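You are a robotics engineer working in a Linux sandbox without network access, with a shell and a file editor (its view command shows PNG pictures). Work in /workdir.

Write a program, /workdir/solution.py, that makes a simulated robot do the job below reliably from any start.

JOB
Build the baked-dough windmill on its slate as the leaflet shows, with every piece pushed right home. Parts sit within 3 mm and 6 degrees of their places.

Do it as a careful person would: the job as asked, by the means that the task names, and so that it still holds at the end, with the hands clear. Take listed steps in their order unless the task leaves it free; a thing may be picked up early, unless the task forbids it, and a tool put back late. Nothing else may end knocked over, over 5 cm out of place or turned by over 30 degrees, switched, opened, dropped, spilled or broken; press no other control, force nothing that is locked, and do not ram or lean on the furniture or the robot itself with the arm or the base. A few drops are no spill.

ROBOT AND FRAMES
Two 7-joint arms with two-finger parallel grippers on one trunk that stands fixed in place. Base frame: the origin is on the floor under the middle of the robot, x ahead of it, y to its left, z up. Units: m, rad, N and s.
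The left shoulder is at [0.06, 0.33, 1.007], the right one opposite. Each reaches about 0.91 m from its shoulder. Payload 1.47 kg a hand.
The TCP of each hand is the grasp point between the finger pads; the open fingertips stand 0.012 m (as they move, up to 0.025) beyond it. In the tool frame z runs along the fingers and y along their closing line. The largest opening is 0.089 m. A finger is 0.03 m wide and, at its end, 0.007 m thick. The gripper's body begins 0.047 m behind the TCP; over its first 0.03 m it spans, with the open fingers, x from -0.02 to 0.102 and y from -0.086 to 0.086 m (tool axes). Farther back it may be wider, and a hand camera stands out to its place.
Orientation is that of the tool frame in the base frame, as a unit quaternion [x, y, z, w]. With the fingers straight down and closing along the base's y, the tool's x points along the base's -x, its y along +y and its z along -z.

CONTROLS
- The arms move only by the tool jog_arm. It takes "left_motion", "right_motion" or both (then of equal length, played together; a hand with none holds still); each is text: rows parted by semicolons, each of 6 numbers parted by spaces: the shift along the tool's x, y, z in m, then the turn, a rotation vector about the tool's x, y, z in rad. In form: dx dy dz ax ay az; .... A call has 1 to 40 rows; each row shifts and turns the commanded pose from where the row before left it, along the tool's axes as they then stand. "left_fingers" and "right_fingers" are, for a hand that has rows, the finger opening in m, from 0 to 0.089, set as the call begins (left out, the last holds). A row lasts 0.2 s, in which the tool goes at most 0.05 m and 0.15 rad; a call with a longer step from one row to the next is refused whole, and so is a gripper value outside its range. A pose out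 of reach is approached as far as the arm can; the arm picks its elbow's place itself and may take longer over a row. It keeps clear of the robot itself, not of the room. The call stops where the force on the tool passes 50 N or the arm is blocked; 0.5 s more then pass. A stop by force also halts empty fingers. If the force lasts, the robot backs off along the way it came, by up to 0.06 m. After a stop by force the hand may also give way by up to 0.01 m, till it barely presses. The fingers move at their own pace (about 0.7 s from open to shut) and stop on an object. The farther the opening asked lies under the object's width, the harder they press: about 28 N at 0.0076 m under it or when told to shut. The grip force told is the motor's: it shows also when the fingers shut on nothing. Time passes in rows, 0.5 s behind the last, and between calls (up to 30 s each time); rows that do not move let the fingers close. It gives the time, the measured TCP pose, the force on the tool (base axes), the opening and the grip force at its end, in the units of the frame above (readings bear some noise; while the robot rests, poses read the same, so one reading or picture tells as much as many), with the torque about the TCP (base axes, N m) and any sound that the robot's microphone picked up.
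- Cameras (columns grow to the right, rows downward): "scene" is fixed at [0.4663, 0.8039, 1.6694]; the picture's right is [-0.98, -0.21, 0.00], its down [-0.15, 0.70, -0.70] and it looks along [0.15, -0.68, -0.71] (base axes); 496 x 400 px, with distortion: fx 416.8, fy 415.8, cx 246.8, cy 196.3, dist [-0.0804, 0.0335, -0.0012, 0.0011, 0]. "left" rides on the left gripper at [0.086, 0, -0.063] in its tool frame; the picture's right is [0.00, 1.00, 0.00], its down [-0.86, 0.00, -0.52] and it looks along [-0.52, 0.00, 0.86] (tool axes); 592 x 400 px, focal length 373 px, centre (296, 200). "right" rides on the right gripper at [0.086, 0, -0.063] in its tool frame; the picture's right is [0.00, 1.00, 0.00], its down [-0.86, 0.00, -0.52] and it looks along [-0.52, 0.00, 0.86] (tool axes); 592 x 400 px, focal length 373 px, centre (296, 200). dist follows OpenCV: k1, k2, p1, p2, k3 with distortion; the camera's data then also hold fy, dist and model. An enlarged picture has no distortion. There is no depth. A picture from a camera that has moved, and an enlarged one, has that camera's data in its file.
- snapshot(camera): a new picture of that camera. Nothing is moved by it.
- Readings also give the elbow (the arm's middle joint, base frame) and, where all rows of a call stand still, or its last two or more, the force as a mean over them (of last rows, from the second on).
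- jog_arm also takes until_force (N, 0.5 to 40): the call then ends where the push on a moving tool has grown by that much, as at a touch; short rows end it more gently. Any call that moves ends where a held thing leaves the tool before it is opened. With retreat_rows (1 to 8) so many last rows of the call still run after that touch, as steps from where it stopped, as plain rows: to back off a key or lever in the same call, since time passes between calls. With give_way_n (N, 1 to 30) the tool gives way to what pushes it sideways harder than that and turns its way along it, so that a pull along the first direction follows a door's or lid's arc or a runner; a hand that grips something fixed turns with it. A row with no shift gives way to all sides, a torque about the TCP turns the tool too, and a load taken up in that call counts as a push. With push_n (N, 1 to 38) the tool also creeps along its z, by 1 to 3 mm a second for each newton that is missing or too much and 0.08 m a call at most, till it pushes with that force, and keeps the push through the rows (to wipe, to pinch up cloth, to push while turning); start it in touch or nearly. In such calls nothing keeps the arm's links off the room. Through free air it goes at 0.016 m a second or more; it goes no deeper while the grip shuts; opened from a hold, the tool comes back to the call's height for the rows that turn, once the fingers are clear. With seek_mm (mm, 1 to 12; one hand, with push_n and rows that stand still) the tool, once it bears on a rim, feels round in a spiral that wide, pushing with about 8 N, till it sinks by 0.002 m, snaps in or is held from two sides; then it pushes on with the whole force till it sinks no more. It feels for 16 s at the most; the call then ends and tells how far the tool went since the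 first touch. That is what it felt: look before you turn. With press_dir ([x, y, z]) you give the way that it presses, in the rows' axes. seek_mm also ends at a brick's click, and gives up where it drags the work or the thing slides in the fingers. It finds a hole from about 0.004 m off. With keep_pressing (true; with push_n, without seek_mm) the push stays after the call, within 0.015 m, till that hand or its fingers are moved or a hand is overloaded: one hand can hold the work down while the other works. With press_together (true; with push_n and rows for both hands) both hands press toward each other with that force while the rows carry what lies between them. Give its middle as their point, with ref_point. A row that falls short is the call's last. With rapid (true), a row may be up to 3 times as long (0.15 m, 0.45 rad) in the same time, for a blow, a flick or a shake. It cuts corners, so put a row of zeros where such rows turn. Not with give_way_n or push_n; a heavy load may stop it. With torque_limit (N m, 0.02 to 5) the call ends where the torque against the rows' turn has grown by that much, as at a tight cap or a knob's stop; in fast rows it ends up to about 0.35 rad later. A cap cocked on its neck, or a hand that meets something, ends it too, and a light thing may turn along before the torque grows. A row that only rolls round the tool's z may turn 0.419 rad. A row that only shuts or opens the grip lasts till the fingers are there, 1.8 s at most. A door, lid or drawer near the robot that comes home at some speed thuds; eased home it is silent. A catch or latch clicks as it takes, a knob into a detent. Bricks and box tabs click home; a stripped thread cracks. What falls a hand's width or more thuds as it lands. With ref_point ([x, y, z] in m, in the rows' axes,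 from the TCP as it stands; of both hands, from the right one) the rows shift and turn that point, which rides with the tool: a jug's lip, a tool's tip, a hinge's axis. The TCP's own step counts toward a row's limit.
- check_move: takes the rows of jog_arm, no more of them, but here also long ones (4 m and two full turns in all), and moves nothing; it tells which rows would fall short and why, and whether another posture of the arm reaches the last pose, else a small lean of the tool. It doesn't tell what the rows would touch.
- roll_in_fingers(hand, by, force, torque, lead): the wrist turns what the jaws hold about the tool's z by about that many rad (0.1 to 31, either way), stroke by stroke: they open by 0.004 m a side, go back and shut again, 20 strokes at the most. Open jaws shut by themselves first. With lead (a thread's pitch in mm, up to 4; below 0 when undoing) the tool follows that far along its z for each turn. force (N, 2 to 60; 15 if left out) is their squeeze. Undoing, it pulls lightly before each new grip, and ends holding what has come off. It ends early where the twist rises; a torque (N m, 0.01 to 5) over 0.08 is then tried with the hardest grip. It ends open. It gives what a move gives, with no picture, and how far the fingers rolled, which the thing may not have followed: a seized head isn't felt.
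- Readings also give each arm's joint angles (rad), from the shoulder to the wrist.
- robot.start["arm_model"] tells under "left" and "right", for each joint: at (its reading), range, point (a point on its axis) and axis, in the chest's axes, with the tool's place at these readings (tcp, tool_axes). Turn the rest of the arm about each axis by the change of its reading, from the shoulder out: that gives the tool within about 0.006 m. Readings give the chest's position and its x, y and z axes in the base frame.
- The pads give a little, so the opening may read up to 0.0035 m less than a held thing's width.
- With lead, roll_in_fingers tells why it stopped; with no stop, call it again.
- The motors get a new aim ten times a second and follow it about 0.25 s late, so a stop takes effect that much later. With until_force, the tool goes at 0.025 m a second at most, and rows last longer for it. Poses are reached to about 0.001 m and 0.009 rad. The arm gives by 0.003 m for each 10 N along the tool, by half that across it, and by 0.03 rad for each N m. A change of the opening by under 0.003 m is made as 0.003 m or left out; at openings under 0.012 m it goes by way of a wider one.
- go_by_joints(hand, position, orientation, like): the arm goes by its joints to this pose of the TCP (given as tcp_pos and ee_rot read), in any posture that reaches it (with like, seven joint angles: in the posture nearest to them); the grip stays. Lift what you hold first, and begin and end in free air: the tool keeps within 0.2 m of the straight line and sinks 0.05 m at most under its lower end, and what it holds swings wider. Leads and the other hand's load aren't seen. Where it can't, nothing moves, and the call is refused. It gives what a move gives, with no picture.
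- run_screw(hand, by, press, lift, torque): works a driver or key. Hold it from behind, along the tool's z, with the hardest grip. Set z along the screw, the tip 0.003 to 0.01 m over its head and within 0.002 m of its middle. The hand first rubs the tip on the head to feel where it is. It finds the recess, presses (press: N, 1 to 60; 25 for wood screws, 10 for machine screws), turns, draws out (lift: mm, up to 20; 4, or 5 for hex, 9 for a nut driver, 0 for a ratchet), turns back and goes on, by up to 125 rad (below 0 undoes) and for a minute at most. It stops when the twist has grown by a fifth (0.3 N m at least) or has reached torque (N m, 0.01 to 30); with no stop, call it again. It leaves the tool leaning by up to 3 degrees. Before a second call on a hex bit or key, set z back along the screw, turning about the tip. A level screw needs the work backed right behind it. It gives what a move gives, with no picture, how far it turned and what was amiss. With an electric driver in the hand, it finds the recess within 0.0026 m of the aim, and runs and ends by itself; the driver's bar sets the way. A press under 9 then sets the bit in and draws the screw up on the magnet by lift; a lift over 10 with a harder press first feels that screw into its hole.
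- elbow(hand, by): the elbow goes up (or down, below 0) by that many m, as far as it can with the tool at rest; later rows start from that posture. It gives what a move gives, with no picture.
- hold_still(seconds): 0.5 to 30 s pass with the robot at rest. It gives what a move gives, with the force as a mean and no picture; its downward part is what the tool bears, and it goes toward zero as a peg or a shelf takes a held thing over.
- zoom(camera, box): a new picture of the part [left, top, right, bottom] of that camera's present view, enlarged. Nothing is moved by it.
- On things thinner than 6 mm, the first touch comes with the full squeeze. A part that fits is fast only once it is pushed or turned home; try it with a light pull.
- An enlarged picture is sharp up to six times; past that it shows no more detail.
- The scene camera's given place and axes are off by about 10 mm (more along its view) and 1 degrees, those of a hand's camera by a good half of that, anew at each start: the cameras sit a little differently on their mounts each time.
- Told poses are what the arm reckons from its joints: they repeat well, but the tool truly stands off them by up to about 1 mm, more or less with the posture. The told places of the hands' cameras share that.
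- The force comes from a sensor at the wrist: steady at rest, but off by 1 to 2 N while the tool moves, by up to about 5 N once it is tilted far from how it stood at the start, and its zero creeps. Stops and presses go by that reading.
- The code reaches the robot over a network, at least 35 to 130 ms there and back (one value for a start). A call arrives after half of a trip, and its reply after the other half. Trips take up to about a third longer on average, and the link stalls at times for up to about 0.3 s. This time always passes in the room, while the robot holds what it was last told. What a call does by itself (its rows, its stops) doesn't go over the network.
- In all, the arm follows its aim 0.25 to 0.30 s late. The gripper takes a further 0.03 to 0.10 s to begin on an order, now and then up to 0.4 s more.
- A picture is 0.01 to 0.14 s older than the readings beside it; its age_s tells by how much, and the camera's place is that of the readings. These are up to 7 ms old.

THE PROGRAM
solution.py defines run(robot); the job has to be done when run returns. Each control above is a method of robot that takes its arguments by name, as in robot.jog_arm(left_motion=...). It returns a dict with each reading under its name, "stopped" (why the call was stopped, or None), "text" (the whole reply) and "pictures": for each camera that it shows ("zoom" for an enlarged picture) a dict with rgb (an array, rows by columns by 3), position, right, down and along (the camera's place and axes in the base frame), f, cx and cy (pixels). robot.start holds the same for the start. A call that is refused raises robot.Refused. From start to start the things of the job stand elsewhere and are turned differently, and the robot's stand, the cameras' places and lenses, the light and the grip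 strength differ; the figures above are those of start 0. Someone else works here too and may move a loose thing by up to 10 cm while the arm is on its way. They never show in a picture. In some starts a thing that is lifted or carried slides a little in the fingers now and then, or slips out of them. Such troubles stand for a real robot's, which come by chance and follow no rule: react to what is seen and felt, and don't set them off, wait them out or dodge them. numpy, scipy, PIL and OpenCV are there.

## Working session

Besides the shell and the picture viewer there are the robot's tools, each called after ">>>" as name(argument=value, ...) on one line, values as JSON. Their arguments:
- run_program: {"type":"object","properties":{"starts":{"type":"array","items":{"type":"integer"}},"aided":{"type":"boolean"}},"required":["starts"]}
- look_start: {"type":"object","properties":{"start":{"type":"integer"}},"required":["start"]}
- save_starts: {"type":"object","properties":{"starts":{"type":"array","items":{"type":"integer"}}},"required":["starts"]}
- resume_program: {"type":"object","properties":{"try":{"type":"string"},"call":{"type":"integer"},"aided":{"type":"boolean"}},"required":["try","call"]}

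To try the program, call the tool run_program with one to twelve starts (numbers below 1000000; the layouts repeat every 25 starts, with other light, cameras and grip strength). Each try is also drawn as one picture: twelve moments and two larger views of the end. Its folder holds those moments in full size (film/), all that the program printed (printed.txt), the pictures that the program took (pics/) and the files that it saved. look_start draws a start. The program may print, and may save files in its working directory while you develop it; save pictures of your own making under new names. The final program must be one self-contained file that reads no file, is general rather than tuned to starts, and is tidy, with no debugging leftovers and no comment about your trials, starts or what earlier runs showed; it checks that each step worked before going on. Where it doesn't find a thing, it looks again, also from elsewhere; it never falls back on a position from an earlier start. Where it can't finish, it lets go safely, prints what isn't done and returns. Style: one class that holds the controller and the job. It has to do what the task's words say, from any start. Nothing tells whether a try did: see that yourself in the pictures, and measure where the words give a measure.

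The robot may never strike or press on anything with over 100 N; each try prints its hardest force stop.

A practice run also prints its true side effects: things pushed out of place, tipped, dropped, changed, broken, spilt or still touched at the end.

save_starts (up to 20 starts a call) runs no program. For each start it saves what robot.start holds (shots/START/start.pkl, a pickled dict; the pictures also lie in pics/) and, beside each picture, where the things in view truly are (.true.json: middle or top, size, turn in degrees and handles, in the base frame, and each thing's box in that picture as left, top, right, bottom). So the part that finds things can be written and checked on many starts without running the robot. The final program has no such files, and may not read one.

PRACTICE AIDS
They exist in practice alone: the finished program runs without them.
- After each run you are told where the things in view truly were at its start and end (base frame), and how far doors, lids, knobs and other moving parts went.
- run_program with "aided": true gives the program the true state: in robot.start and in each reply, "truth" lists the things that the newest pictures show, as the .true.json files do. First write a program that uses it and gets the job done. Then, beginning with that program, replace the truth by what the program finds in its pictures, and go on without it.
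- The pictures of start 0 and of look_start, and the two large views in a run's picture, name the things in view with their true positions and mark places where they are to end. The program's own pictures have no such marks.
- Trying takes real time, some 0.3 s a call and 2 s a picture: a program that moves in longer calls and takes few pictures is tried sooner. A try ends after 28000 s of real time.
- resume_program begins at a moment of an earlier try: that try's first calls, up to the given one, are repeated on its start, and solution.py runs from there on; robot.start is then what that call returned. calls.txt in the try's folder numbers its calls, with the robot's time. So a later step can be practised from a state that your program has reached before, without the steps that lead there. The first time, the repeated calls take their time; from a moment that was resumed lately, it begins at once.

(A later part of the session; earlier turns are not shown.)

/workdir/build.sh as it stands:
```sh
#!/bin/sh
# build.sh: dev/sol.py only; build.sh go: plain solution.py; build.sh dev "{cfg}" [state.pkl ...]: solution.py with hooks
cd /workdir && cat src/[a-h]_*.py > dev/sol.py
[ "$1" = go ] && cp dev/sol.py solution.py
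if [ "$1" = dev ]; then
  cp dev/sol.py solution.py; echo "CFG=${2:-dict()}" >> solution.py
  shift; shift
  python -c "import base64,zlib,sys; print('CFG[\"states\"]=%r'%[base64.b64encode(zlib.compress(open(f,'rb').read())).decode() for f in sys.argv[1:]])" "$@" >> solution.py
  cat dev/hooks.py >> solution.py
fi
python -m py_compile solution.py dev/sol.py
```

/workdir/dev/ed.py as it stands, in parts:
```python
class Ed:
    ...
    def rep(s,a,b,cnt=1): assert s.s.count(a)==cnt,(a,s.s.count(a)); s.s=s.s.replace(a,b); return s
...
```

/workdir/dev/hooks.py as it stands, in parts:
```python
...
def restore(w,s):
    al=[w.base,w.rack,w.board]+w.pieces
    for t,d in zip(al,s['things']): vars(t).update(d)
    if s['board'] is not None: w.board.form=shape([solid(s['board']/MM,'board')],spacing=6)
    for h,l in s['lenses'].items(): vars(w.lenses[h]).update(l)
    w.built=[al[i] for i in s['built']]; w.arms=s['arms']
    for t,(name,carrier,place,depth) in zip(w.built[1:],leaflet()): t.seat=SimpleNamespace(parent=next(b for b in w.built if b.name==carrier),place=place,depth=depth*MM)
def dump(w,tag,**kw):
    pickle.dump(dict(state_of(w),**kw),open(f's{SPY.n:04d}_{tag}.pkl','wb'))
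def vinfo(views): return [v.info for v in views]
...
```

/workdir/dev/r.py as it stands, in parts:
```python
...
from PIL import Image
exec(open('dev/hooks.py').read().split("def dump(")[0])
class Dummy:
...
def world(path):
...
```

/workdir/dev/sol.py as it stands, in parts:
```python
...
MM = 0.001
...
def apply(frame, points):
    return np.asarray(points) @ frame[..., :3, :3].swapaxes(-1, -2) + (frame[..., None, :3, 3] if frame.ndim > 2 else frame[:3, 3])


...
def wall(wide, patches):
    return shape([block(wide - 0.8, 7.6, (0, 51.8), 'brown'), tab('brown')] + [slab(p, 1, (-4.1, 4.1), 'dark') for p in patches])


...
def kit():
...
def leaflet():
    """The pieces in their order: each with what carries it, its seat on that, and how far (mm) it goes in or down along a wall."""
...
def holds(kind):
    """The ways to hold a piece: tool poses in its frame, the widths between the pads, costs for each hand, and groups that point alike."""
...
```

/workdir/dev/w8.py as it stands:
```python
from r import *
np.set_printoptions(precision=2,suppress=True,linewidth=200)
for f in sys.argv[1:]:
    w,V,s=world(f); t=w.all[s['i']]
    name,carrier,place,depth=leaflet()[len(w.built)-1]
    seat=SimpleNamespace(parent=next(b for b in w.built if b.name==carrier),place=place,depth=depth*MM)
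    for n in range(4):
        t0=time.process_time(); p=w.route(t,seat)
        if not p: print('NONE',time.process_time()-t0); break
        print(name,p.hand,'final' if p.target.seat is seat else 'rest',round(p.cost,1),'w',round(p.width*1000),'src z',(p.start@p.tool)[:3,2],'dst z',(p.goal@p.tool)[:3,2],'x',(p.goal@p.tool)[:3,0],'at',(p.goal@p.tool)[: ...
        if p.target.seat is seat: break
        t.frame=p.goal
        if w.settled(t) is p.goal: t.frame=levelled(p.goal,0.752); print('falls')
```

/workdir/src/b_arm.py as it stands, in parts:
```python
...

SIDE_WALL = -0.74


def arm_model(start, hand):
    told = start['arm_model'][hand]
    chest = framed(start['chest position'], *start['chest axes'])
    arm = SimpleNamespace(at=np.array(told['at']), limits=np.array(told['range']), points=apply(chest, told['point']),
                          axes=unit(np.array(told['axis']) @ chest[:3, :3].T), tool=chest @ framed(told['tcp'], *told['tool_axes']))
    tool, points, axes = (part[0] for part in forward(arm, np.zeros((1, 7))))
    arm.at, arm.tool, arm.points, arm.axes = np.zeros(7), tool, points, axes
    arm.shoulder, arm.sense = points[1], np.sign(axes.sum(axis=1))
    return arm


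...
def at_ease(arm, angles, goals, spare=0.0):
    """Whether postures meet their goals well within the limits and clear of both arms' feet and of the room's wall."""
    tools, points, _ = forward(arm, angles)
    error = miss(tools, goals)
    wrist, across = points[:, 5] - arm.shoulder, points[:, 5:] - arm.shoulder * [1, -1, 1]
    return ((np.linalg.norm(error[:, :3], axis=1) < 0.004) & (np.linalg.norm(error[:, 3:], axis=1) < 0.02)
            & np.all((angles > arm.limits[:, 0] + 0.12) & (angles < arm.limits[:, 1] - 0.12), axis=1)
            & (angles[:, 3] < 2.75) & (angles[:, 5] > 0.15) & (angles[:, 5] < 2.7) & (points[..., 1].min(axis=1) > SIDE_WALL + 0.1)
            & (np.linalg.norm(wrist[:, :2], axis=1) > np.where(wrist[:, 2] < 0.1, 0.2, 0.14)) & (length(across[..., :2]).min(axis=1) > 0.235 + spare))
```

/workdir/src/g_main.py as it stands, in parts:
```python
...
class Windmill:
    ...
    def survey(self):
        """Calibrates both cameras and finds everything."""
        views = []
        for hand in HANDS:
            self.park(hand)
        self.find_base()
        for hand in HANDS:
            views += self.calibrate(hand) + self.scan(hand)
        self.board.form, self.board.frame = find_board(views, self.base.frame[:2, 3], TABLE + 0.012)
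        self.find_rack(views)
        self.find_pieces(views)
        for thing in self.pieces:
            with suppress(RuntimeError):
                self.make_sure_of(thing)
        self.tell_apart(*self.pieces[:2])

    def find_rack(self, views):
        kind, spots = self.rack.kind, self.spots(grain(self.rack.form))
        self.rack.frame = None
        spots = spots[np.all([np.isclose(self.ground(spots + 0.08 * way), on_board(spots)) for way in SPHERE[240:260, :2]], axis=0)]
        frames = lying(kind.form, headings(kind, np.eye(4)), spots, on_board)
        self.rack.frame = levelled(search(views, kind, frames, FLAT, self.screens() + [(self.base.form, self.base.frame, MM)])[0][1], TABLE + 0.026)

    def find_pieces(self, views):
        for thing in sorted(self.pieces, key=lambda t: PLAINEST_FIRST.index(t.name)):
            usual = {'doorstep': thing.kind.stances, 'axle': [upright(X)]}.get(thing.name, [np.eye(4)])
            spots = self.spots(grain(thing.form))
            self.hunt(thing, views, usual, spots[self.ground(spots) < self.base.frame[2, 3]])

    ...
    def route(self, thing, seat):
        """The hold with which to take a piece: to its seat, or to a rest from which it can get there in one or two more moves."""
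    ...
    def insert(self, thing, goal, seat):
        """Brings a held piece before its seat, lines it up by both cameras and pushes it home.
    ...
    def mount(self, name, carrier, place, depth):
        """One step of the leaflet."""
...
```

View /workdir/dev/v.png

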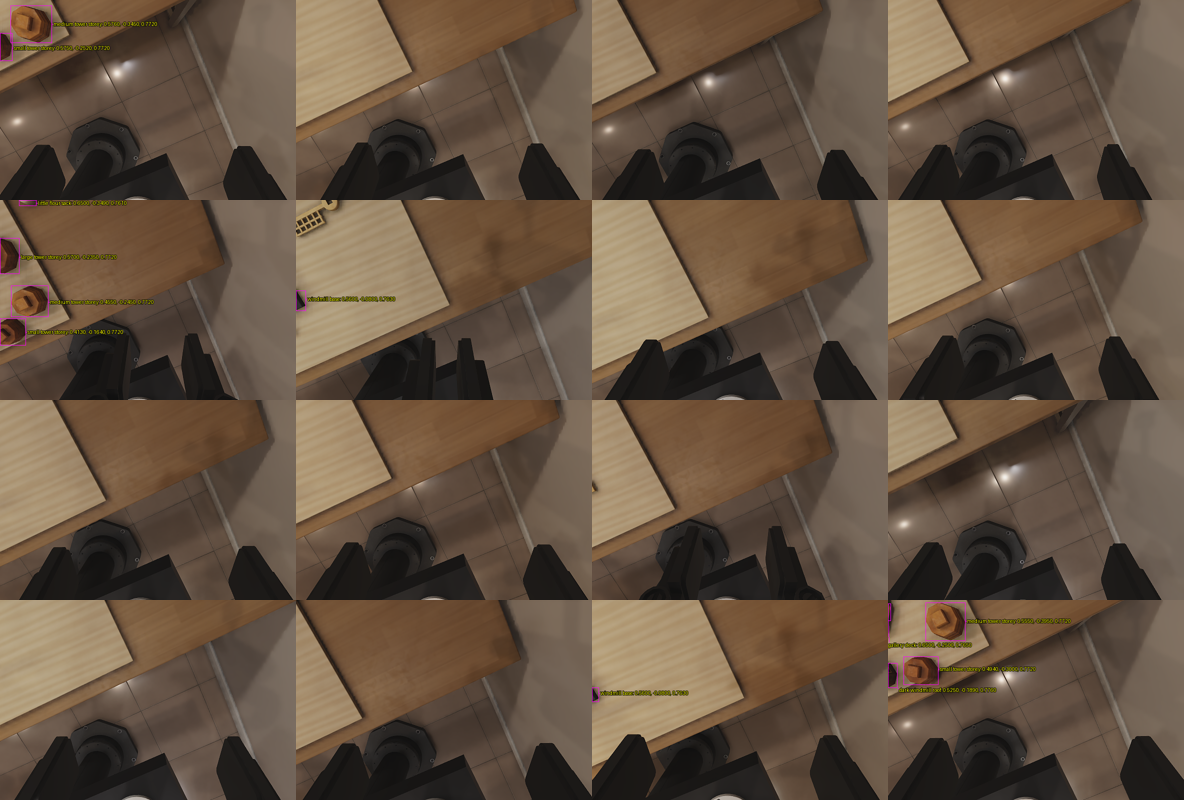

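```bash
cd /workdir && python - <<'E'
import sys; sys.path.insert(0,'dev')
from ed import Ed
with Ed('src/b_arm.py') as e:
    e.rep("""
SIDE_WALL = -0.74

""","")
    e.rep("clear of both arms' feet and of the room's wall.\"\"\"","clear of both arms' feet, and no farther to the right than allowed.\"\"\"")
    e.rep("> SIDE_WALL + 0.1)","> arm.rightmost)")
    e.rep("arm.shoulder, arm.sense = points[1], np.sign(axes.sum(axis=1))","arm.shoulder, arm.sense, arm.rightmost = points[1], np.sign(axes.sum(axis=1)), -0.62")
with Ed('src/g_main.py') as e:
    e.rep("""        self.find_rack(views)
        self.find_pieces(views)
""","""        self.arms['right'].rightmost = apply(self.board.frame, self.board.form.corners)[:, 1].min() - ELBOW_ROOM
        self.find_rack(views)
        self.find_pieces(views)
""")
    e.rep("HOVER = ","ELBOW_ROOM = 0.27\nHOVER = ")
with Ed('dev/hooks.py') as e:
    e.rep("w.arms=s['arms']\n","w.arms=s['arms']\n    for h,a in w.arms.items():\n        if not hasattr(a,'rightmost'): a.rightmost=apply(w.board.frame,w.board.form.corners)[:,1].min()-0.27 if w.board.form is not None else -0.62\n")
E
./build.sh; head -8 src/b_arm.py; python - <<'E'
import sys; sys.path.insert(0,'dev')
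from r import *
import resource
for d in sorted(glob.glob('runs/026_*')):
    w,V,s=world(sorted(glob.glob(d+'/*mount.pkl'))[0]); print(d,w.base.frame[1,3].round(3),(apply(w.board.frame,w.board.form.corners)[:,1].min()-w.base.frame[1,3]).round(3),round(w.arms['right'].rightmost,3))
f=glob.glob('runs/026_start159/*survey.pkl')[0]
w,V,s=world(f); w.find_pieces(V); print('rss',resource.getrusage(resource.RUSAGE_SELF).ru_maxrss/1024)
for k in w.kit.values():
    if k.grips: holds(k)
print('rss',resource.getrusage(resource.RUSAGE_SELF).ru_maxrss/1024)
w,V,s=world('runs/026_start159/s0606_route.pkl'); t=w.all[s['i']]; name,carrier,place,depth=leaflet()[len(w.built)-1]
p=w.route(t,SimpleNamespace(parent=next(b for b in w.built if b.name==carrier),place=place,depth=depth*MM)); print('rss',resource.getrusage(resource.RUSAGE_SELF).ru_maxrss/1024)
E
```

```text
# ---------------------------------------------------------------- arm

def arm_model(start, hand):
    told = start['arm_model'][hand]
    chest = framed(start['chest position'], *start['chest axes'])
    arm = SimpleNamespace(at=np.array(told['at']), limits=np.array(told['range']), points=apply(chest, told['point']),
runs/026_start152 0.02 -0.418 -0.669
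runs/026_start157 0.026 -0.425 -0.67
runs/026_start159 0.07 -0.419 -0.618
runs/026_start164 0.021 -0.419 -0.669
runs/026_start165 -0.079 -0.419 -0.768
runs/026_start170 0.12 -0.418 -0.568
runs/026_start171 -0.081 -0.421 -0.772
runs/026_start174 -0.03 -0.421 -0.72
rss 274.0078125
rss 276.0078125
rss 276.0078125
```

```bash
cd /workdir && python dev/w8.py $(ls runs/026_start170/*route.pkl | tail -14) | cut -c1-60 | tr '\n' ';'; echo; grep " route " runs/026_start170/log.txt | tail -14 | cut -c14-62 | tr '\n' ';'; rm -rf src_029; cp -r src src_029; ./build.sh dev "dict(cut=0)"
```

```text
doorstep left final 1.7 w 36 src z [ 0.  0. -1.] dst z [-0. ;wheat sheaf left final 0.6 w 40 src z [-0.01 -0.   -1.  ] ds;picket fence left final 0.2 w 8 src z [ 0.    0.01 -1.  ] ds;picket fence left final 0.3 w 8 src z [-0. -0. -1.] dst z [-;gallery deck left final 0.5 w 36 src z [ 0. -0. -1.] dst z [;large storey right final 1.1 w 30 src z [ 0.    0.26 -0.97] ;medium storey right final 1.4 w 25 src z [-0.   -0.26 -0.97];small storey left final 0.5 w 22 src z [-0.01  0.   -1.  ] d;roof left final 0.5 w 56 src z [ 0. -0. -1.] dst z [-0.  0. ;finial left final 1.1 w 17 src z [ 0. -0. -1.] dst z [-0.  0;axle left final 3.2 w 18 src z [-0.01  0.   -1.  ] dst z [ 0;dark sail left final 2.7 w 32 src z [-0.   -0.26 -0.97] dst ;light sail right final 2.8 w 32 src z [ 0. -0. -1.] dst z [ ;hub cap right final 2.8 w 26 src z [ 0. -0. -1.] dst z [ 1. ;
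 route doorstep left final 1.75 w 36 z src [0.0, ; route wheat sheaf left final 0.61 w 40 z src [-0; route picket fence left final 0.21 w 8 z src [0.; route picket fence left final 0.32 w 8 z src [-0; route gallery deck left final 0.53 w 36 z src [0; route large storey right final 1.09 w 30 z src [; route medium storey right final 1.36 w 25 z src ; route small storey left final 0.54 w 22 z src [-; route roof left final 0.55 w 56 z src [0.0, -0.0; route finial left final 1.05 w 17 z src [0.0, -0; route axle left final 3.22 w 18 z src [-0.01, 0.; route dark sail left final 2.94 w 32 z src [-0.0; route light sail right final 2.8 w 32 z src [0.0; route hub cap right final 3.41 w 26 z src [0.19,;
```

>>> run_program(starts=[200,201,203,204,205,207,208,210,212,217], aided=false)

```text
start 200: the program ran to its end; ended at 2144 s after 848 calls; force stops 0; side effects: none; picture: runs/029_start200/film.png
truly, at the start (base frame, m): windmill base middle [0.76, -0.08, 0.763], turned -90.0 degrees; door wall middle [0.572, 0.265, 0.787], turned -90.0 degrees; two-window wall middle [0.624, 0.265, 0.787], turned -90.0 degrees; one-window wall middle [0.676, 0.265, 0.787], turned -90.0 degrees; picket fence middle [0.624, 0.155, 0.778], turned -90.0 degrees; little flour sack middle [0.582, 0.057, 0.773], turned -37.0 degrees; one-window wall middle [0.728, 0.265, 0.787], turned -90.0 degrees; picket fence middle [0.676, 0.155, 0.778], turned -90.0 degrees; little flour sack middle [0.633, -0.028, 0.773], turned 170.0 degrees; doorstep middle [0.521, 0.366, 0.75], turned -7.0 degrees; wheat sheaf middle [0.728, 0.128, 0.792], turned -90.0 degrees; gallery deck middle [0.7, -0.3, 0.765], turned -90.0 degrees; large tower storey middle [0.72, -0.435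, 0.772], turned -90.0 degrees; medium tower storey middle [0.605, -0.445, 0.772], turned -90.0 degrees; small tower storey middle [0.575, -0.352, 0.772], turned -90.0 degrees; dark windmill roof middle [0.575, -0.239, 0.776], turned 0.0 degrees
truly, at the end (base frame, m): windmill base middle [0.76, -0.08, 0.763], turned -90.0 degrees; door wall middle [0.749, -0.08, 0.795], turned 90.0 degrees; two-window wall middle [0.821, -0.08, 0.795], turned 90.0 degrees; one-window wall middle [0.786, -0.116, 0.795], turned 0.0 degrees; picket fence middle [0.691, -0.151, 0.786], turned -90.0 degrees; little flour sack middle [0.758, -0.17, 0.785], turned 32.0 degrees; one-window wall middle [0.785, -0.044, 0.795], turned 0.0 degrees; picket fence middle [0.69, -0.008, 0.786], turned 90.0 degrees; little flour sack middle [0.818, -0.169, 0.785], turned -109.0 degrees; doorstep middle [0.733, -0.08, 0.776], turned -90.0 degrees; wheat sheaf middle [0.79, 0.01, 0.8], turned -88.0 degrees; gallery deck middle [0.786, -0.08, 0.831], turned -90.0 degrees; large tower storey middle [0.786, -0.08, 0.854], turned -90.0 degrees; medium tower storey middle [0.786, -0.08, 0.884], turned -180.0 degrees; small tower storey middle [0.785, -0.08, 0.914], turned -179.0 degrees; dark windmill roof middle [0.812, -0.08, 0.948], turned -89.0 degrees
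Trying again: the two-window wall slipped out.
Trying again: the two-window wall slipped out.
Trying again: the two-window wall could not be reached by the fingers.
Trying again: the picket fence slipped out.

start 201: the program ran to its end; ended at 1626 s after 690 calls; force stops 0; side effects: none; picture: runs/029_start201/film.png
truly, at the start (base frame, m): windmill base middle [0.61, 0.02, 0.763], turned -90.0 degrees; door wall middle [0.422, 0.365, 0.787], turned -90.0 degrees; two-window wall middle [0.474, 0.365, 0.787], turned -90.0 degrees; one-window wall middle [0.526, 0.365, 0.787], turned -90.0 degrees; picket fence middle [0.474, 0.255, 0.778], turned -90.0 degrees; little flour sack middle [0.479, 0.139, 0.773], turned -146.0 degrees; one-window wall middle [0.578, 0.365, 0.787], turned -90.0 degrees; picket fence middle [0.526, 0.255, 0.778], turned -90.0 degrees; little flour sack middle [0.455, 0.069, 0.773], turned 118.0 degrees; doorstep middle [0.389, 0.434, 0.763], turned -173.0 degrees; wheat sheaf middle [0.578, 0.228, 0.792], turned -90.0 degrees; gallery deck middle [0.55, -0.2, 0.765], turned -90.0 degrees; large tower storey middle [0.542, -0.336, 0.772], turned 89.0 degrees; medium tower storey middle [0.425, -0.345, 0.772], turned -120.0 degrees; small tower storey middle [0.425, -0.252, 0.772], turned -90.0 degrees; dark windmill roof middle [0.444, -0.155, 0.776], turned -177.0 degrees
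truly, at the end (base frame, m): windmill base middle [0.61, 0.02, 0.763], turned -90.0 degrees; door wall middle [0.599, 0.021, 0.795], turned 90.0 degrees; two-window wall middle [0.672, 0.02, 0.795], turned 90.0 degrees; one-window wall middle [0.636, -0.016, 0.795], turned 180.0 degrees; picket fence middle [0.54, -0.052, 0.786], turned -90.0 degrees; little flour sack middle [0.609, -0.069, 0.785], turned -134.0 degrees; one-window wall middle [0.636, 0.056, 0.795], turned 180.0 degrees; picket fence middle [0.54, 0.093, 0.786], turned -90.0 degrees; little flour sack middle [0.669, -0.07, 0.785], turned 127.0 degrees; doorstep middle [0.583, 0.02, 0.776], turned -90.0 degrees; wheat sheaf middle [0.64, 0.11, 0.8], turned -94.0 degrees; gallery deck middle [0.635, 0.02, 0.831], turned -90.0 degrees; large tower storey middle [0.635, 0.02, 0.854], turned 90.0 degrees; medium tower storey middle [0.635, 0.02, 0.884], turned -180.0 degrees; small tower storey middle [0.635, 0.02, 0.914], turned -180.0 degrees; dark windmill roof middle [0.662, 0.02, 0.948], turned -90.0 degrees

start 203: the program ran to its end; ended at 1708 s after 722 calls; force stops 0; side effects: none; picture: runs/029_start203/film.png
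truly, at the start (base frame, m): windmill base middle [0.76, 0.02, 0.763], turned -90.0 degrees; door wall middle [0.572, 0.365, 0.787], turned -90.0 degrees; two-window wall middle [0.624, 0.365, 0.787], turned -90.0 degrees; one-window wall middle [0.676, 0.365, 0.787], turned -90.0 degrees; picket fence middle [0.624, 0.255, 0.778], turned -90.0 degrees; little flour sack middle [0.555, 0.172, 0.773], turned -116.0 degrees; one-window wall middle [0.728, 0.365, 0.787], turned -90.0 degrees; picket fence middle [0.676, 0.255, 0.778], turned -90.0 degrees; little flour sack middle [0.631, 0.069, 0.773], turned -18.0 degrees; doorstep middle [0.57, 0.255, 0.768], turned -90.0 degrees; wheat sheaf middle [0.728, 0.228, 0.792], turned -90.0 degrees; gallery deck middle [0.7, -0.2, 0.765], turned -90.0 degrees; large tower storey middle [0.72, -0.335, 0.772], turned -90.0 degrees; medium tower storey middle [0.59, -0.338, 0.772], turned -16.0 degrees; small tower storey middle [0.575, -0.252, 0.772], turned -90.0 degrees; dark windmill roof middle [0.575, -0.139, 0.776], turned 0.0 degrees
truly, at the end (base frame, m): windmill base middle [0.76, 0.02, 0.763], turned -90.0 degrees; door wall middle [0.749, 0.02, 0.795], turned -91.0 degrees; two-window wall middle [0.821, 0.02, 0.795], turned 90.0 degrees; one-window wall middle [0.785, -0.016, 0.795], turned 1.0 degrees; picket fence middle [0.69, -0.052, 0.786], turned 90.0 degrees; little flour sack middle [0.759, -0.07, 0.785], turned -125.0 degrees; picket fence middle [0.691, 0.092, 0.786], turned -90.0 degrees; little flour sack middle [0.817, -0.07, 0.785], turned 60.0 degrees; doorstep middle [0.733, 0.02, 0.776], turned -90.0 degrees; wheat sheaf middle [0.79, 0.11, 0.8], turned -103.0 degrees; gallery deck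 middle [0.786, 0.02, 0.831], turned 180.0 degrees; large tower storey middle [0.786, 0.02, 0.854], turned -180.0 degrees; medium tower storey middle [0.786, 0.02, 0.884], turned -90.0 degrees; small tower storey middle [0.785, 0.02, 0.914], turned 180.0 degrees; dark windmill roof middle [0.811, 0.02, 0.948], turned -90.0 degrees; finial middle [0.785, 0.02, 0.976], turned 159.0 degrees

start 204: the program ran to its end; ended at 1727 s after 697 calls; force stops 0; side effects: none; picture: runs/029_start204/film.png
truly, at the start (base frame, m): windmill base middle [0.76, 0.07, 0.763], turned -90.0 degrees; door wall middle [0.572, 0.415, 0.787], turned -90.0 degrees; two-window wall middle [0.624, 0.415, 0.787], turned -90.0 degrees; one-window wall middle [0.676, 0.415, 0.787], turned -90.0 degrees; picket fence middle [0.624, 0.305, 0.778], turned -90.0 degrees; little flour sack middle [0.575, 0.198, 0.773], turned -90.0 degrees; one-window wall middle [0.728, 0.415, 0.787], turned -90.0 degrees; picket fence middle [0.676, 0.305, 0.778], turned -90.0 degrees; little flour sack middle [0.606, 0.147, 0.773], turned -25.0 degrees; doorstep middle [0.507, 0.273, 0.749], turned -79.0 degrees; wheat sheaf middle [0.728, 0.278, 0.792], turned -90.0 degrees; gallery deck middle [0.7, -0.15, 0.765], turned -90.0 degrees; large tower storey middle [0.736, -0.286, 0.772], turned 73.0 degrees; medium tower storey middle [0.538, -0.275, 0.772], turned 179.0 degrees; small tower storey middle [0.575, -0.202, 0.772], turned -90.0 degrees; dark windmill roof middle [0.575, -0.089, 0.776], turned 0.0 degrees
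truly, at the end (base frame, m): windmill base middle [0.76, 0.07, 0.763], turned -90.0 degrees; door wall middle [0.749, 0.07, 0.795], turned -90.0 degrees; two-window wall middle [0.821, 0.07, 0.795], turned 90.0 degrees; one-window wall middle [0.785, 0.034, 0.795], turned 0.0 degrees; picket fence middle [0.69, -0.002, 0.786], turned 90.0 degrees; little flour sack middle [0.759, -0.02, 0.785], turned -107.0 degrees; one-window wall middle [0.785, 0.106, 0.795], turned -180.0 degrees; picket fence middle [0.69, 0.142, 0.786], turned -89.0 degrees; little flour sack middle [0.818, -0.02, 0.785], turned -100.0 degrees; doorstep middle [0.733, 0.07, 0.776], turned -90.0 degrees; wheat sheaf middle [0.79, 0.16, 0.8], turned -98.0 degrees; gallery deck middle [0.786, 0.069, 0.831], turned -90.0 degrees; large tower storey middle [0.786, 0.07, 0.854], turned 0.0 degrees; medium tower storey middle [0.785, 0.07, 0.884], turned 90.0 degrees; small tower storey middle [0.785, 0.07, 0.914], turned -1.0 degrees; dark windmill roof middle [0.812, 0.069, 0.948], turned -91.0 degrees

start 205: the program ran to its end; ended at 1547 s after 629 calls; force stops 0; side effects: none; picture: runs/029_start205/film.png
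truly, at the start (base frame, m): windmill base middle [0.66, -0.03, 0.763], turned -90.0 degrees; door wall middle [0.472, 0.315, 0.787], turned -90.0 degrees; two-window wall middle [0.524, 0.315, 0.787], turned -90.0 degrees; one-window wall middle [0.576, 0.315, 0.787], turned -90.0 degrees; picket fence middle [0.524, 0.205, 0.778], turned -90.0 degrees; little flour sack middle [0.505, 0.122, 0.773], turned -57.0 degrees; one-window wall middle [0.628, 0.315, 0.787], turned -90.0 degrees; picket fence middle [0.576, 0.205, 0.778], turned -90.0 degrees; little flour sack middle [0.52, 0.014, 0.773], turned -78.0 degrees; doorstep middle [0.437, 0.426, 0.75], turned -7.0 degrees; wheat sheaf middle [0.628, 0.178, 0.792], turned -90.0 degrees; gallery deck middle [0.612, -0.275, 0.765], turned -91.0 degrees; large tower storey middle [0.566, -0.413, 0.772], turned 111.0 degrees; medium tower storey middle [0.453, -0.389, 0.772], turned -96.0 degrees; small tower storey middle [0.46, -0.293, 0.772], turned 20.0 degrees; dark windmill roof middle [0.462, -0.188, 0.776], turned 175.0 degrees
truly, at the end (base frame, m): windmill base middle [0.66, -0.03, 0.763], turned -90.0 degrees; door wall middle [0.649, -0.029, 0.795], turned 90.0 degrees; two-window wall middle [0.722, -0.029, 0.795], turned 90.0 degrees; one-window wall middle [0.685, -0.066, 0.795], turned 180.0 degrees; picket fence middle [0.59, -0.102, 0.786], turned -89.0 degrees; little flour sack middle [0.658, -0.12, 0.785], turned -80.0 degrees; one-window wall middle [0.686, 0.006, 0.795], turned -180.0 degrees; picket fence middle [0.59, 0.042, 0.786], turned -90.0 degrees; little flour sack middle [0.719, -0.12, 0.785], turned -51.0 degrees; doorstep middle [0.633, -0.03, 0.776], turned -90.0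 degrees; wheat sheaf middle [0.691, 0.061, 0.8], turned -63.0 degrees; gallery deck middle [0.685, -0.029, 0.831], turned 180.0 degrees; large tower storey middle [0.685, -0.029, 0.854], turned 0.0 degrees; medium tower storey middle [0.685, -0.03, 0.884], turned -180.0 degrees; small tower storey middle [0.685, -0.03, 0.914], turned -90.0 degrees; dark windmill roof middle [0.711, -0.029, 0.948], turned -90.0 degrees

start 207: the program ran to its end; ended at 1802 s after 727 calls; force stops 0; side effects: none; picture: runs/029_start207/film.png
truly, at the start (base frame, m): windmill base middle [0.683, 0.057, 0.763], turned 91.0 degrees; door wall middle [0.472, 0.365, 0.787], turned -90.0 degrees; two-window wall middle [0.524, 0.365, 0.787], turned -90.0 degrees; one-window wall middle [0.576, 0.365, 0.787], turned -90.0 degrees; picket fence middle [0.524, 0.255, 0.778], turned -90.0 degrees; little flour sack middle [0.448, 0.169, 0.773], turned 5.0 degrees; one-window wall middle [0.628, 0.365, 0.787], turned -90.0 degrees; picket fence middle [0.576, 0.255, 0.778], turned -90.0 degrees; little flour sack middle [0.524, 0.059, 0.773], turned 111.0 degrees; doorstep middle [0.404, 0.367, 0.75], turned 79.0 degrees; wheat sheaf middle [0.531, 0.184, 0.788], turned -113.0 degrees; gallery deck middle [0.618, -0.219, 0.765], turned 179.0 degrees; large tower storey middle [0.63, -0.36, 0.772], turned 70.0 degrees; medium tower storey middle [0.459, -0.354, 0.772], turned 44.0 degrees; small tower storey middle [0.475, -0.252, 0.772], turned -90.0 degrees; dark windmill roof middle [0.47, -0.151, 0.776], turned -45.0 degrees
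truly, at the end (base frame, m): windmill base middle [0.632, 0.022, 0.763], turned -94.0 degrees; door wall middle [0.622, 0.023, 0.795], turned 86.0 degrees; two-window wall middle [0.694, 0.018, 0.795], turned -94.0 degrees; one-window wall middle [0.655, -0.015, 0.795], turned 176.0 degrees; picket fence middle [0.558, -0.045, 0.786], turned -94.0 degrees; little flour sack middle [0.625, -0.067, 0.785], turned -6.0 degrees; one-window wall middle [0.66, 0.057, 0.795], turned 176.0 degrees; picket fence middle [0.568, 0.099, 0.786], turned -94.0 degrees; little flour sack middle [0.685, -0.071, 0.785], turned 119.0 degrees; doorstep middle [0.605, 0.024, 0.776], turned -94.0 degrees; wheat sheaf middle [0.669, 0.11, 0.8], turned -119.0 degrees; gallery deck middle [0.657, 0.021, 0.831], turned 86.0 degrees; large tower storey middle [0.658, 0.021, 0.854], turned -4.0 degrees; medium tower storey middle [0.658, 0.021, 0.884], turned -4.0 degrees; small tower storey middle [0.657, 0.021, 0.914], turned 176.0 degrees; dark windmill roof middle [0.682, 0.019, 0.948], turned -94.0 degrees

start 208: the program ran to its end; ended at 1716 s after 690 calls; force stops 0; side effects: none; picture: runs/029_start208/film.png
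truly, at the start (base frame, m): windmill base middle [0.56, 0.07, 0.763], turned -90.0 degrees; door wall middle [0.372, 0.415, 0.787], turned -90.0 degrees; two-window wall middle [0.424, 0.415, 0.787], turned -90.0 degrees; one-window wall middle [0.476, 0.415, 0.787], turned -90.0 degrees; picket fence middle [0.424, 0.305, 0.778], turned -90.0 degrees; little flour sack middle [0.336, 0.226, 0.773], turned -4.0 degrees; one-window wall middle [0.528, 0.415, 0.787], turned -90.0 degrees; picket fence middle [0.476, 0.305, 0.778], turned -90.0 degrees; little flour sack middle [0.343, 0.129, 0.773], turned 82.0 degrees; doorstep middle [0.37, 0.305, 0.768], turned -90.0 degrees; wheat sheaf middle [0.403, 0.17, 0.788], turned 97.0 degrees; gallery deck middle [0.5, -0.15, 0.765], turned -90.0 degrees; large tower storey middle [0.521, -0.296, 0.772], turned 9.0 degrees; medium tower storey middle [0.37, -0.287, 0.772], turned -135.0 degrees; small tower storey middle [0.375, -0.202, 0.772], turned -90.0 degrees; dark windmill roof middle [0.36, -0.086, 0.776], turned -86.0 degrees
truly, at the end (base frame, m): windmill base middle [0.56, 0.07, 0.763], turned -90.0 degrees; door wall middle [0.549, 0.07, 0.795], turned 90.0 degrees; two-window wall middle [0.622, 0.07, 0.795], turned 90.0 degrees; one-window wall middle [0.585, 0.034, 0.795], turned 180.0 degrees; picket fence middle [0.491, -0.002, 0.786], turned -90.0 degrees; little flour sack middle [0.559, -0.019, 0.785], turned -130.0 degrees; picket fence middle [0.49, 0.142, 0.786], turned -90.0 degrees; little flour sack middle [0.619, -0.019, 0.785], turned 80.0 degrees; doorstep middle [0.533, 0.07, 0.776], turned -90.0 degrees; wheat sheaf middle [0.59, 0.16, 0.8], turned 71.0 degrees; gallery deck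 middle [0.585, 0.071, 0.831], turned -90.0 degrees; large tower storey middle [0.586, 0.071, 0.854], turned 0.0 degrees; medium tower storey middle [0.585, 0.071, 0.884], turned 90.0 degrees; small tower storey middle [0.585, 0.071, 0.914], turned 1.0 degrees; dark windmill roof middle [0.61, 0.072, 0.948], turned -88.0 degrees; finial middle [0.584, 0.072, 0.976], turned -116.0 degrees

start 210: the program ran to its end; ended at 1987 s after 767 calls; force stops 0; side effects: none; picture: runs/029_start210/film.png
truly, at the start (base frame, m): windmill base middle [0.71, 0.07, 0.763], turned -90.0 degrees; door wall middle [0.522, 0.415, 0.787], turned -90.0 degrees; two-window wall middle [0.574, 0.415, 0.787], turned -90.0 degrees; one-window wall middle [0.626, 0.415, 0.787], turned -90.0 degrees; picket fence middle [0.574, 0.305, 0.778], turned -90.0 degrees; little flour sack middle [0.568, 0.172, 0.773], turned -43.0 degrees; one-window wall middle [0.678, 0.415, 0.787], turned -90.0 degrees; picket fence middle [0.626, 0.305, 0.778], turned -90.0 degrees; little flour sack middle [0.508, 0.15, 0.773], turned 167.0 degrees; doorstep middle [0.465, 0.27, 0.75], turned -89.0 degrees; wheat sheaf middle [0.678, 0.278, 0.792], turned -90.0 degrees; gallery deck middle [0.65, -0.15, 0.765], turned -90.0 degrees; large tower storey middle [0.601, -0.308, 0.772], turned -96.0 degrees; medium tower storey middle [0.497, -0.309, 0.772], turned 60.0 degrees; small tower storey middle [0.525, -0.202, 0.772], turned -90.0 degrees; dark windmill roof middle [0.525, -0.089, 0.776], turned 0.0 degrees
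truly, at the end (base frame, m): windmill base middle [0.71, 0.07, 0.763], turned -90.0 degrees; door wall middle [0.699, 0.07, 0.795], turned 90.0 degrees; two-window wall middle [0.771, 0.071, 0.795], turned -90.0 degrees; one-window wall middle [0.735, 0.034, 0.795], turned 180.0 degrees; picket fence middle [0.641, -0.002, 0.786], turned -90.0 degrees; little flour sack middle [0.768, -0.019, 0.785], turned -71.0 degrees; picket fence middle [0.641, 0.142, 0.786], turned -90.0 degrees; little flour sack middle [0.708, -0.02, 0.785], turned 143.0 degrees; doorstep middle [0.683, 0.07, 0.776], turned -90.0 degrees; wheat sheaf middle [0.74, 0.16, 0.8], turned -93.0 degrees; gallery deck middle [0.735, 0.07, 0.831], turned 180.0 degrees; large tower storey middle [0.736, 0.07, 0.854], turned 0.0 degrees; medium tower storey middle [0.735, 0.07, 0.884], turned -90.0 degrees; small tower storey middle [0.735, 0.071, 0.914], turned 0.0 degrees; dark windmill roof middle [0.761, 0.071, 0.948], turned -90.0 degrees; finial middle [0.735, 0.071, 0.976], turned -149.0 degrees
Trying again: the doorstep is not between the fingers.
Trying again: the gallery deck slipped out.
Trying again: the gallery deck could not be reached by the fingers.

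start 212: the program ran to its end; ended at 1994 s after 818 calls; force stops 0; side effects: none; picture: runs/029_start212/film.png
truly, at the start (base frame, m): windmill base middle [0.76, -0.03, 0.763], turned -90.0 degrees; door wall middle [0.572, 0.315, 0.787], turned -90.0 degrees; two-window wall middle [0.624, 0.315, 0.787], turned -90.0 degrees; one-window wall middle [0.676, 0.315, 0.787], turned -90.0 degrees; picket fence middle [0.624, 0.205, 0.778], turned -90.0 degrees; little flour sack middle [0.561, 0.076, 0.773], turned -63.0 degrees; one-window wall middle [0.728, 0.315, 0.787], turned -90.0 degrees; picket fence middle [0.676, 0.205, 0.778], turned -90.0 degrees; little flour sack middle [0.611, -0.021, 0.773], turned 157.0 degrees; doorstep middle [0.531, 0.229, 0.763], turned -101.0 degrees; wheat sheaf middle [0.728, 0.178, 0.792], turned -90.0 degrees; gallery deck middle [0.7, -0.25, 0.765], turned -90.0 degrees; large tower storey middle [0.69, -0.414, 0.772], turned 26.0 degrees; medium tower storey middle [0.55, -0.408, 0.772], turned 59.0 degrees; small tower storey middle [0.575, -0.302, 0.772], turned -90.0 degrees; dark windmill roof middle [0.557, -0.191, 0.776], turned 105.0 degrees
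truly, at the end (base frame, m): windmill base middle [0.76, -0.03, 0.763], turned -90.0 degrees; door wall middle [0.749, -0.03, 0.795], turned 90.0 degrees; two-window wall middle [0.826, -0.03, 0.796], turned 90.0 degrees; one-window wall middle [0.786, -0.066, 0.795], turned 0.0 degrees; picket fence middle [0.691, -0.101, 0.786], turned -90.0 degrees; little flour sack middle [0.759, -0.12, 0.785], turned -4.0 degrees; one-window wall middle [0.785, 0.007, 0.795], turned 0.0 degrees; picket fence middle [0.69, 0.042, 0.786], turned -90.0 degrees; little flour sack middle [0.819, -0.12, 0.785], turned 70.0 degrees; doorstep middle [0.733, -0.03, 0.776], turned -90.0 degrees; wheat sheaf middle [0.79, 0.06, 0.8], turned -50.0 degrees; gallery deck middle [0.795, -0.03, 0.831], turned 180.0 degrees; large tower storey middle [0.796, -0.03, 0.854], turned 90.0 degrees; medium tower storey middle [0.797, -0.03, 0.884], turned 0.0 degrees; small tower storey middle [0.797, -0.029, 0.914], turned 0.0 degrees; dark windmill roof middle [0.824, -0.029, 0.948], turned -91.0 degrees
Trying again: the dark sail slipped out.
Trying again: the dark sail slipped out.
Trying again: the light sail does not sit right.
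Trying again: the tower does not show well.

start 217: the program ran to its end; ended at 2281 s after 884 calls; force stops 0; side effects: none; picture: runs/029_start217/film.png
truly, at the start (base frame, m): windmill base middle [0.722, -0.077, 0.763], turned 88.0 degrees; door wall middle [0.522, 0.265, 0.787], turned -90.0 degrees; two-window wall middle [0.574, 0.265, 0.787], turned -90.0 degrees; one-window wall middle [0.626, 0.265, 0.787], turned -90.0 degrees; picket fence middle [0.574, 0.155, 0.778], turned -90.0 degrees; little flour sack middle [0.521, -0.019, 0.773], turned -121.0 degrees; one-window wall middle [0.678, 0.265, 0.787], turned -90.0 degrees; picket fence middle [0.626, 0.155, 0.778], turned -90.0 degrees; little flour sack middle [0.58, 0.062, 0.773], turned 34.0 degrees; doorstep middle [0.452, 0.254, 0.75], turned 89.0 degrees; wheat sheaf middle [0.678, 0.128, 0.792], turned -90.0 degrees; gallery deck middle [0.65, -0.3, 0.765], turned -90.0 degrees; large tower storey middle [0.67, -0.435, 0.772], turned -90.0 degrees; medium tower storey middle [0.5, -0.454, 0.772], turned -147.0 degrees; small tower storey middle [0.525, -0.352, 0.772], turned -90.0 degrees; dark windmill roof middle [0.525, -0.239, 0.776], turned 0.0 degrees
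truly, at the end (base frame, m): windmill base middle [0.674, -0.073, 0.763], turned -86.0 degrees; door wall middle [0.663, -0.073, 0.795], turned 94.0 degrees; two-window wall middle [0.735, -0.068, 0.795], turned -86.0 degrees; one-window wall middle [0.701, -0.107, 0.795], turned 5.0 degrees; picket fence middle [0.599, -0.006, 0.786], turned -86.0 degrees; little flour sack middle [0.738, -0.159, 0.785], turned 96.0 degrees; one-window wall middle [0.697, -0.035, 0.795], turned -176.0 degrees; picket fence middle [0.609, -0.15, 0.786], turned -86.0 degrees; little flour sack middle [0.679, -0.162, 0.785], turned 46.0 degrees; doorstep middle [0.647, -0.075, 0.776], turned -86.0 degrees; wheat sheaf middle [0.698, 0.019, 0.8], turned -92.0 degrees; gallery deck middle [0.699, -0.071, 0.831], turned -176.0 degrees; large tower storey middle [0.699, -0.071, 0.854], turned -86.0 degrees; medium tower storey middle [0.699, -0.072, 0.884], turned -176.0 degrees; small tower storey middle [0.699, -0.072, 0.914], turned 4.0 degrees; dark windmill roof middle [0.725, -0.07, 0.948], turned -86.0 degrees
Trying again: the axle is not between the fingers.
Trying again: the hub cap slipped out.
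Trying again: the flour sack slipped out.
Trying again: the flour sack could not be reached by the fingers.
```

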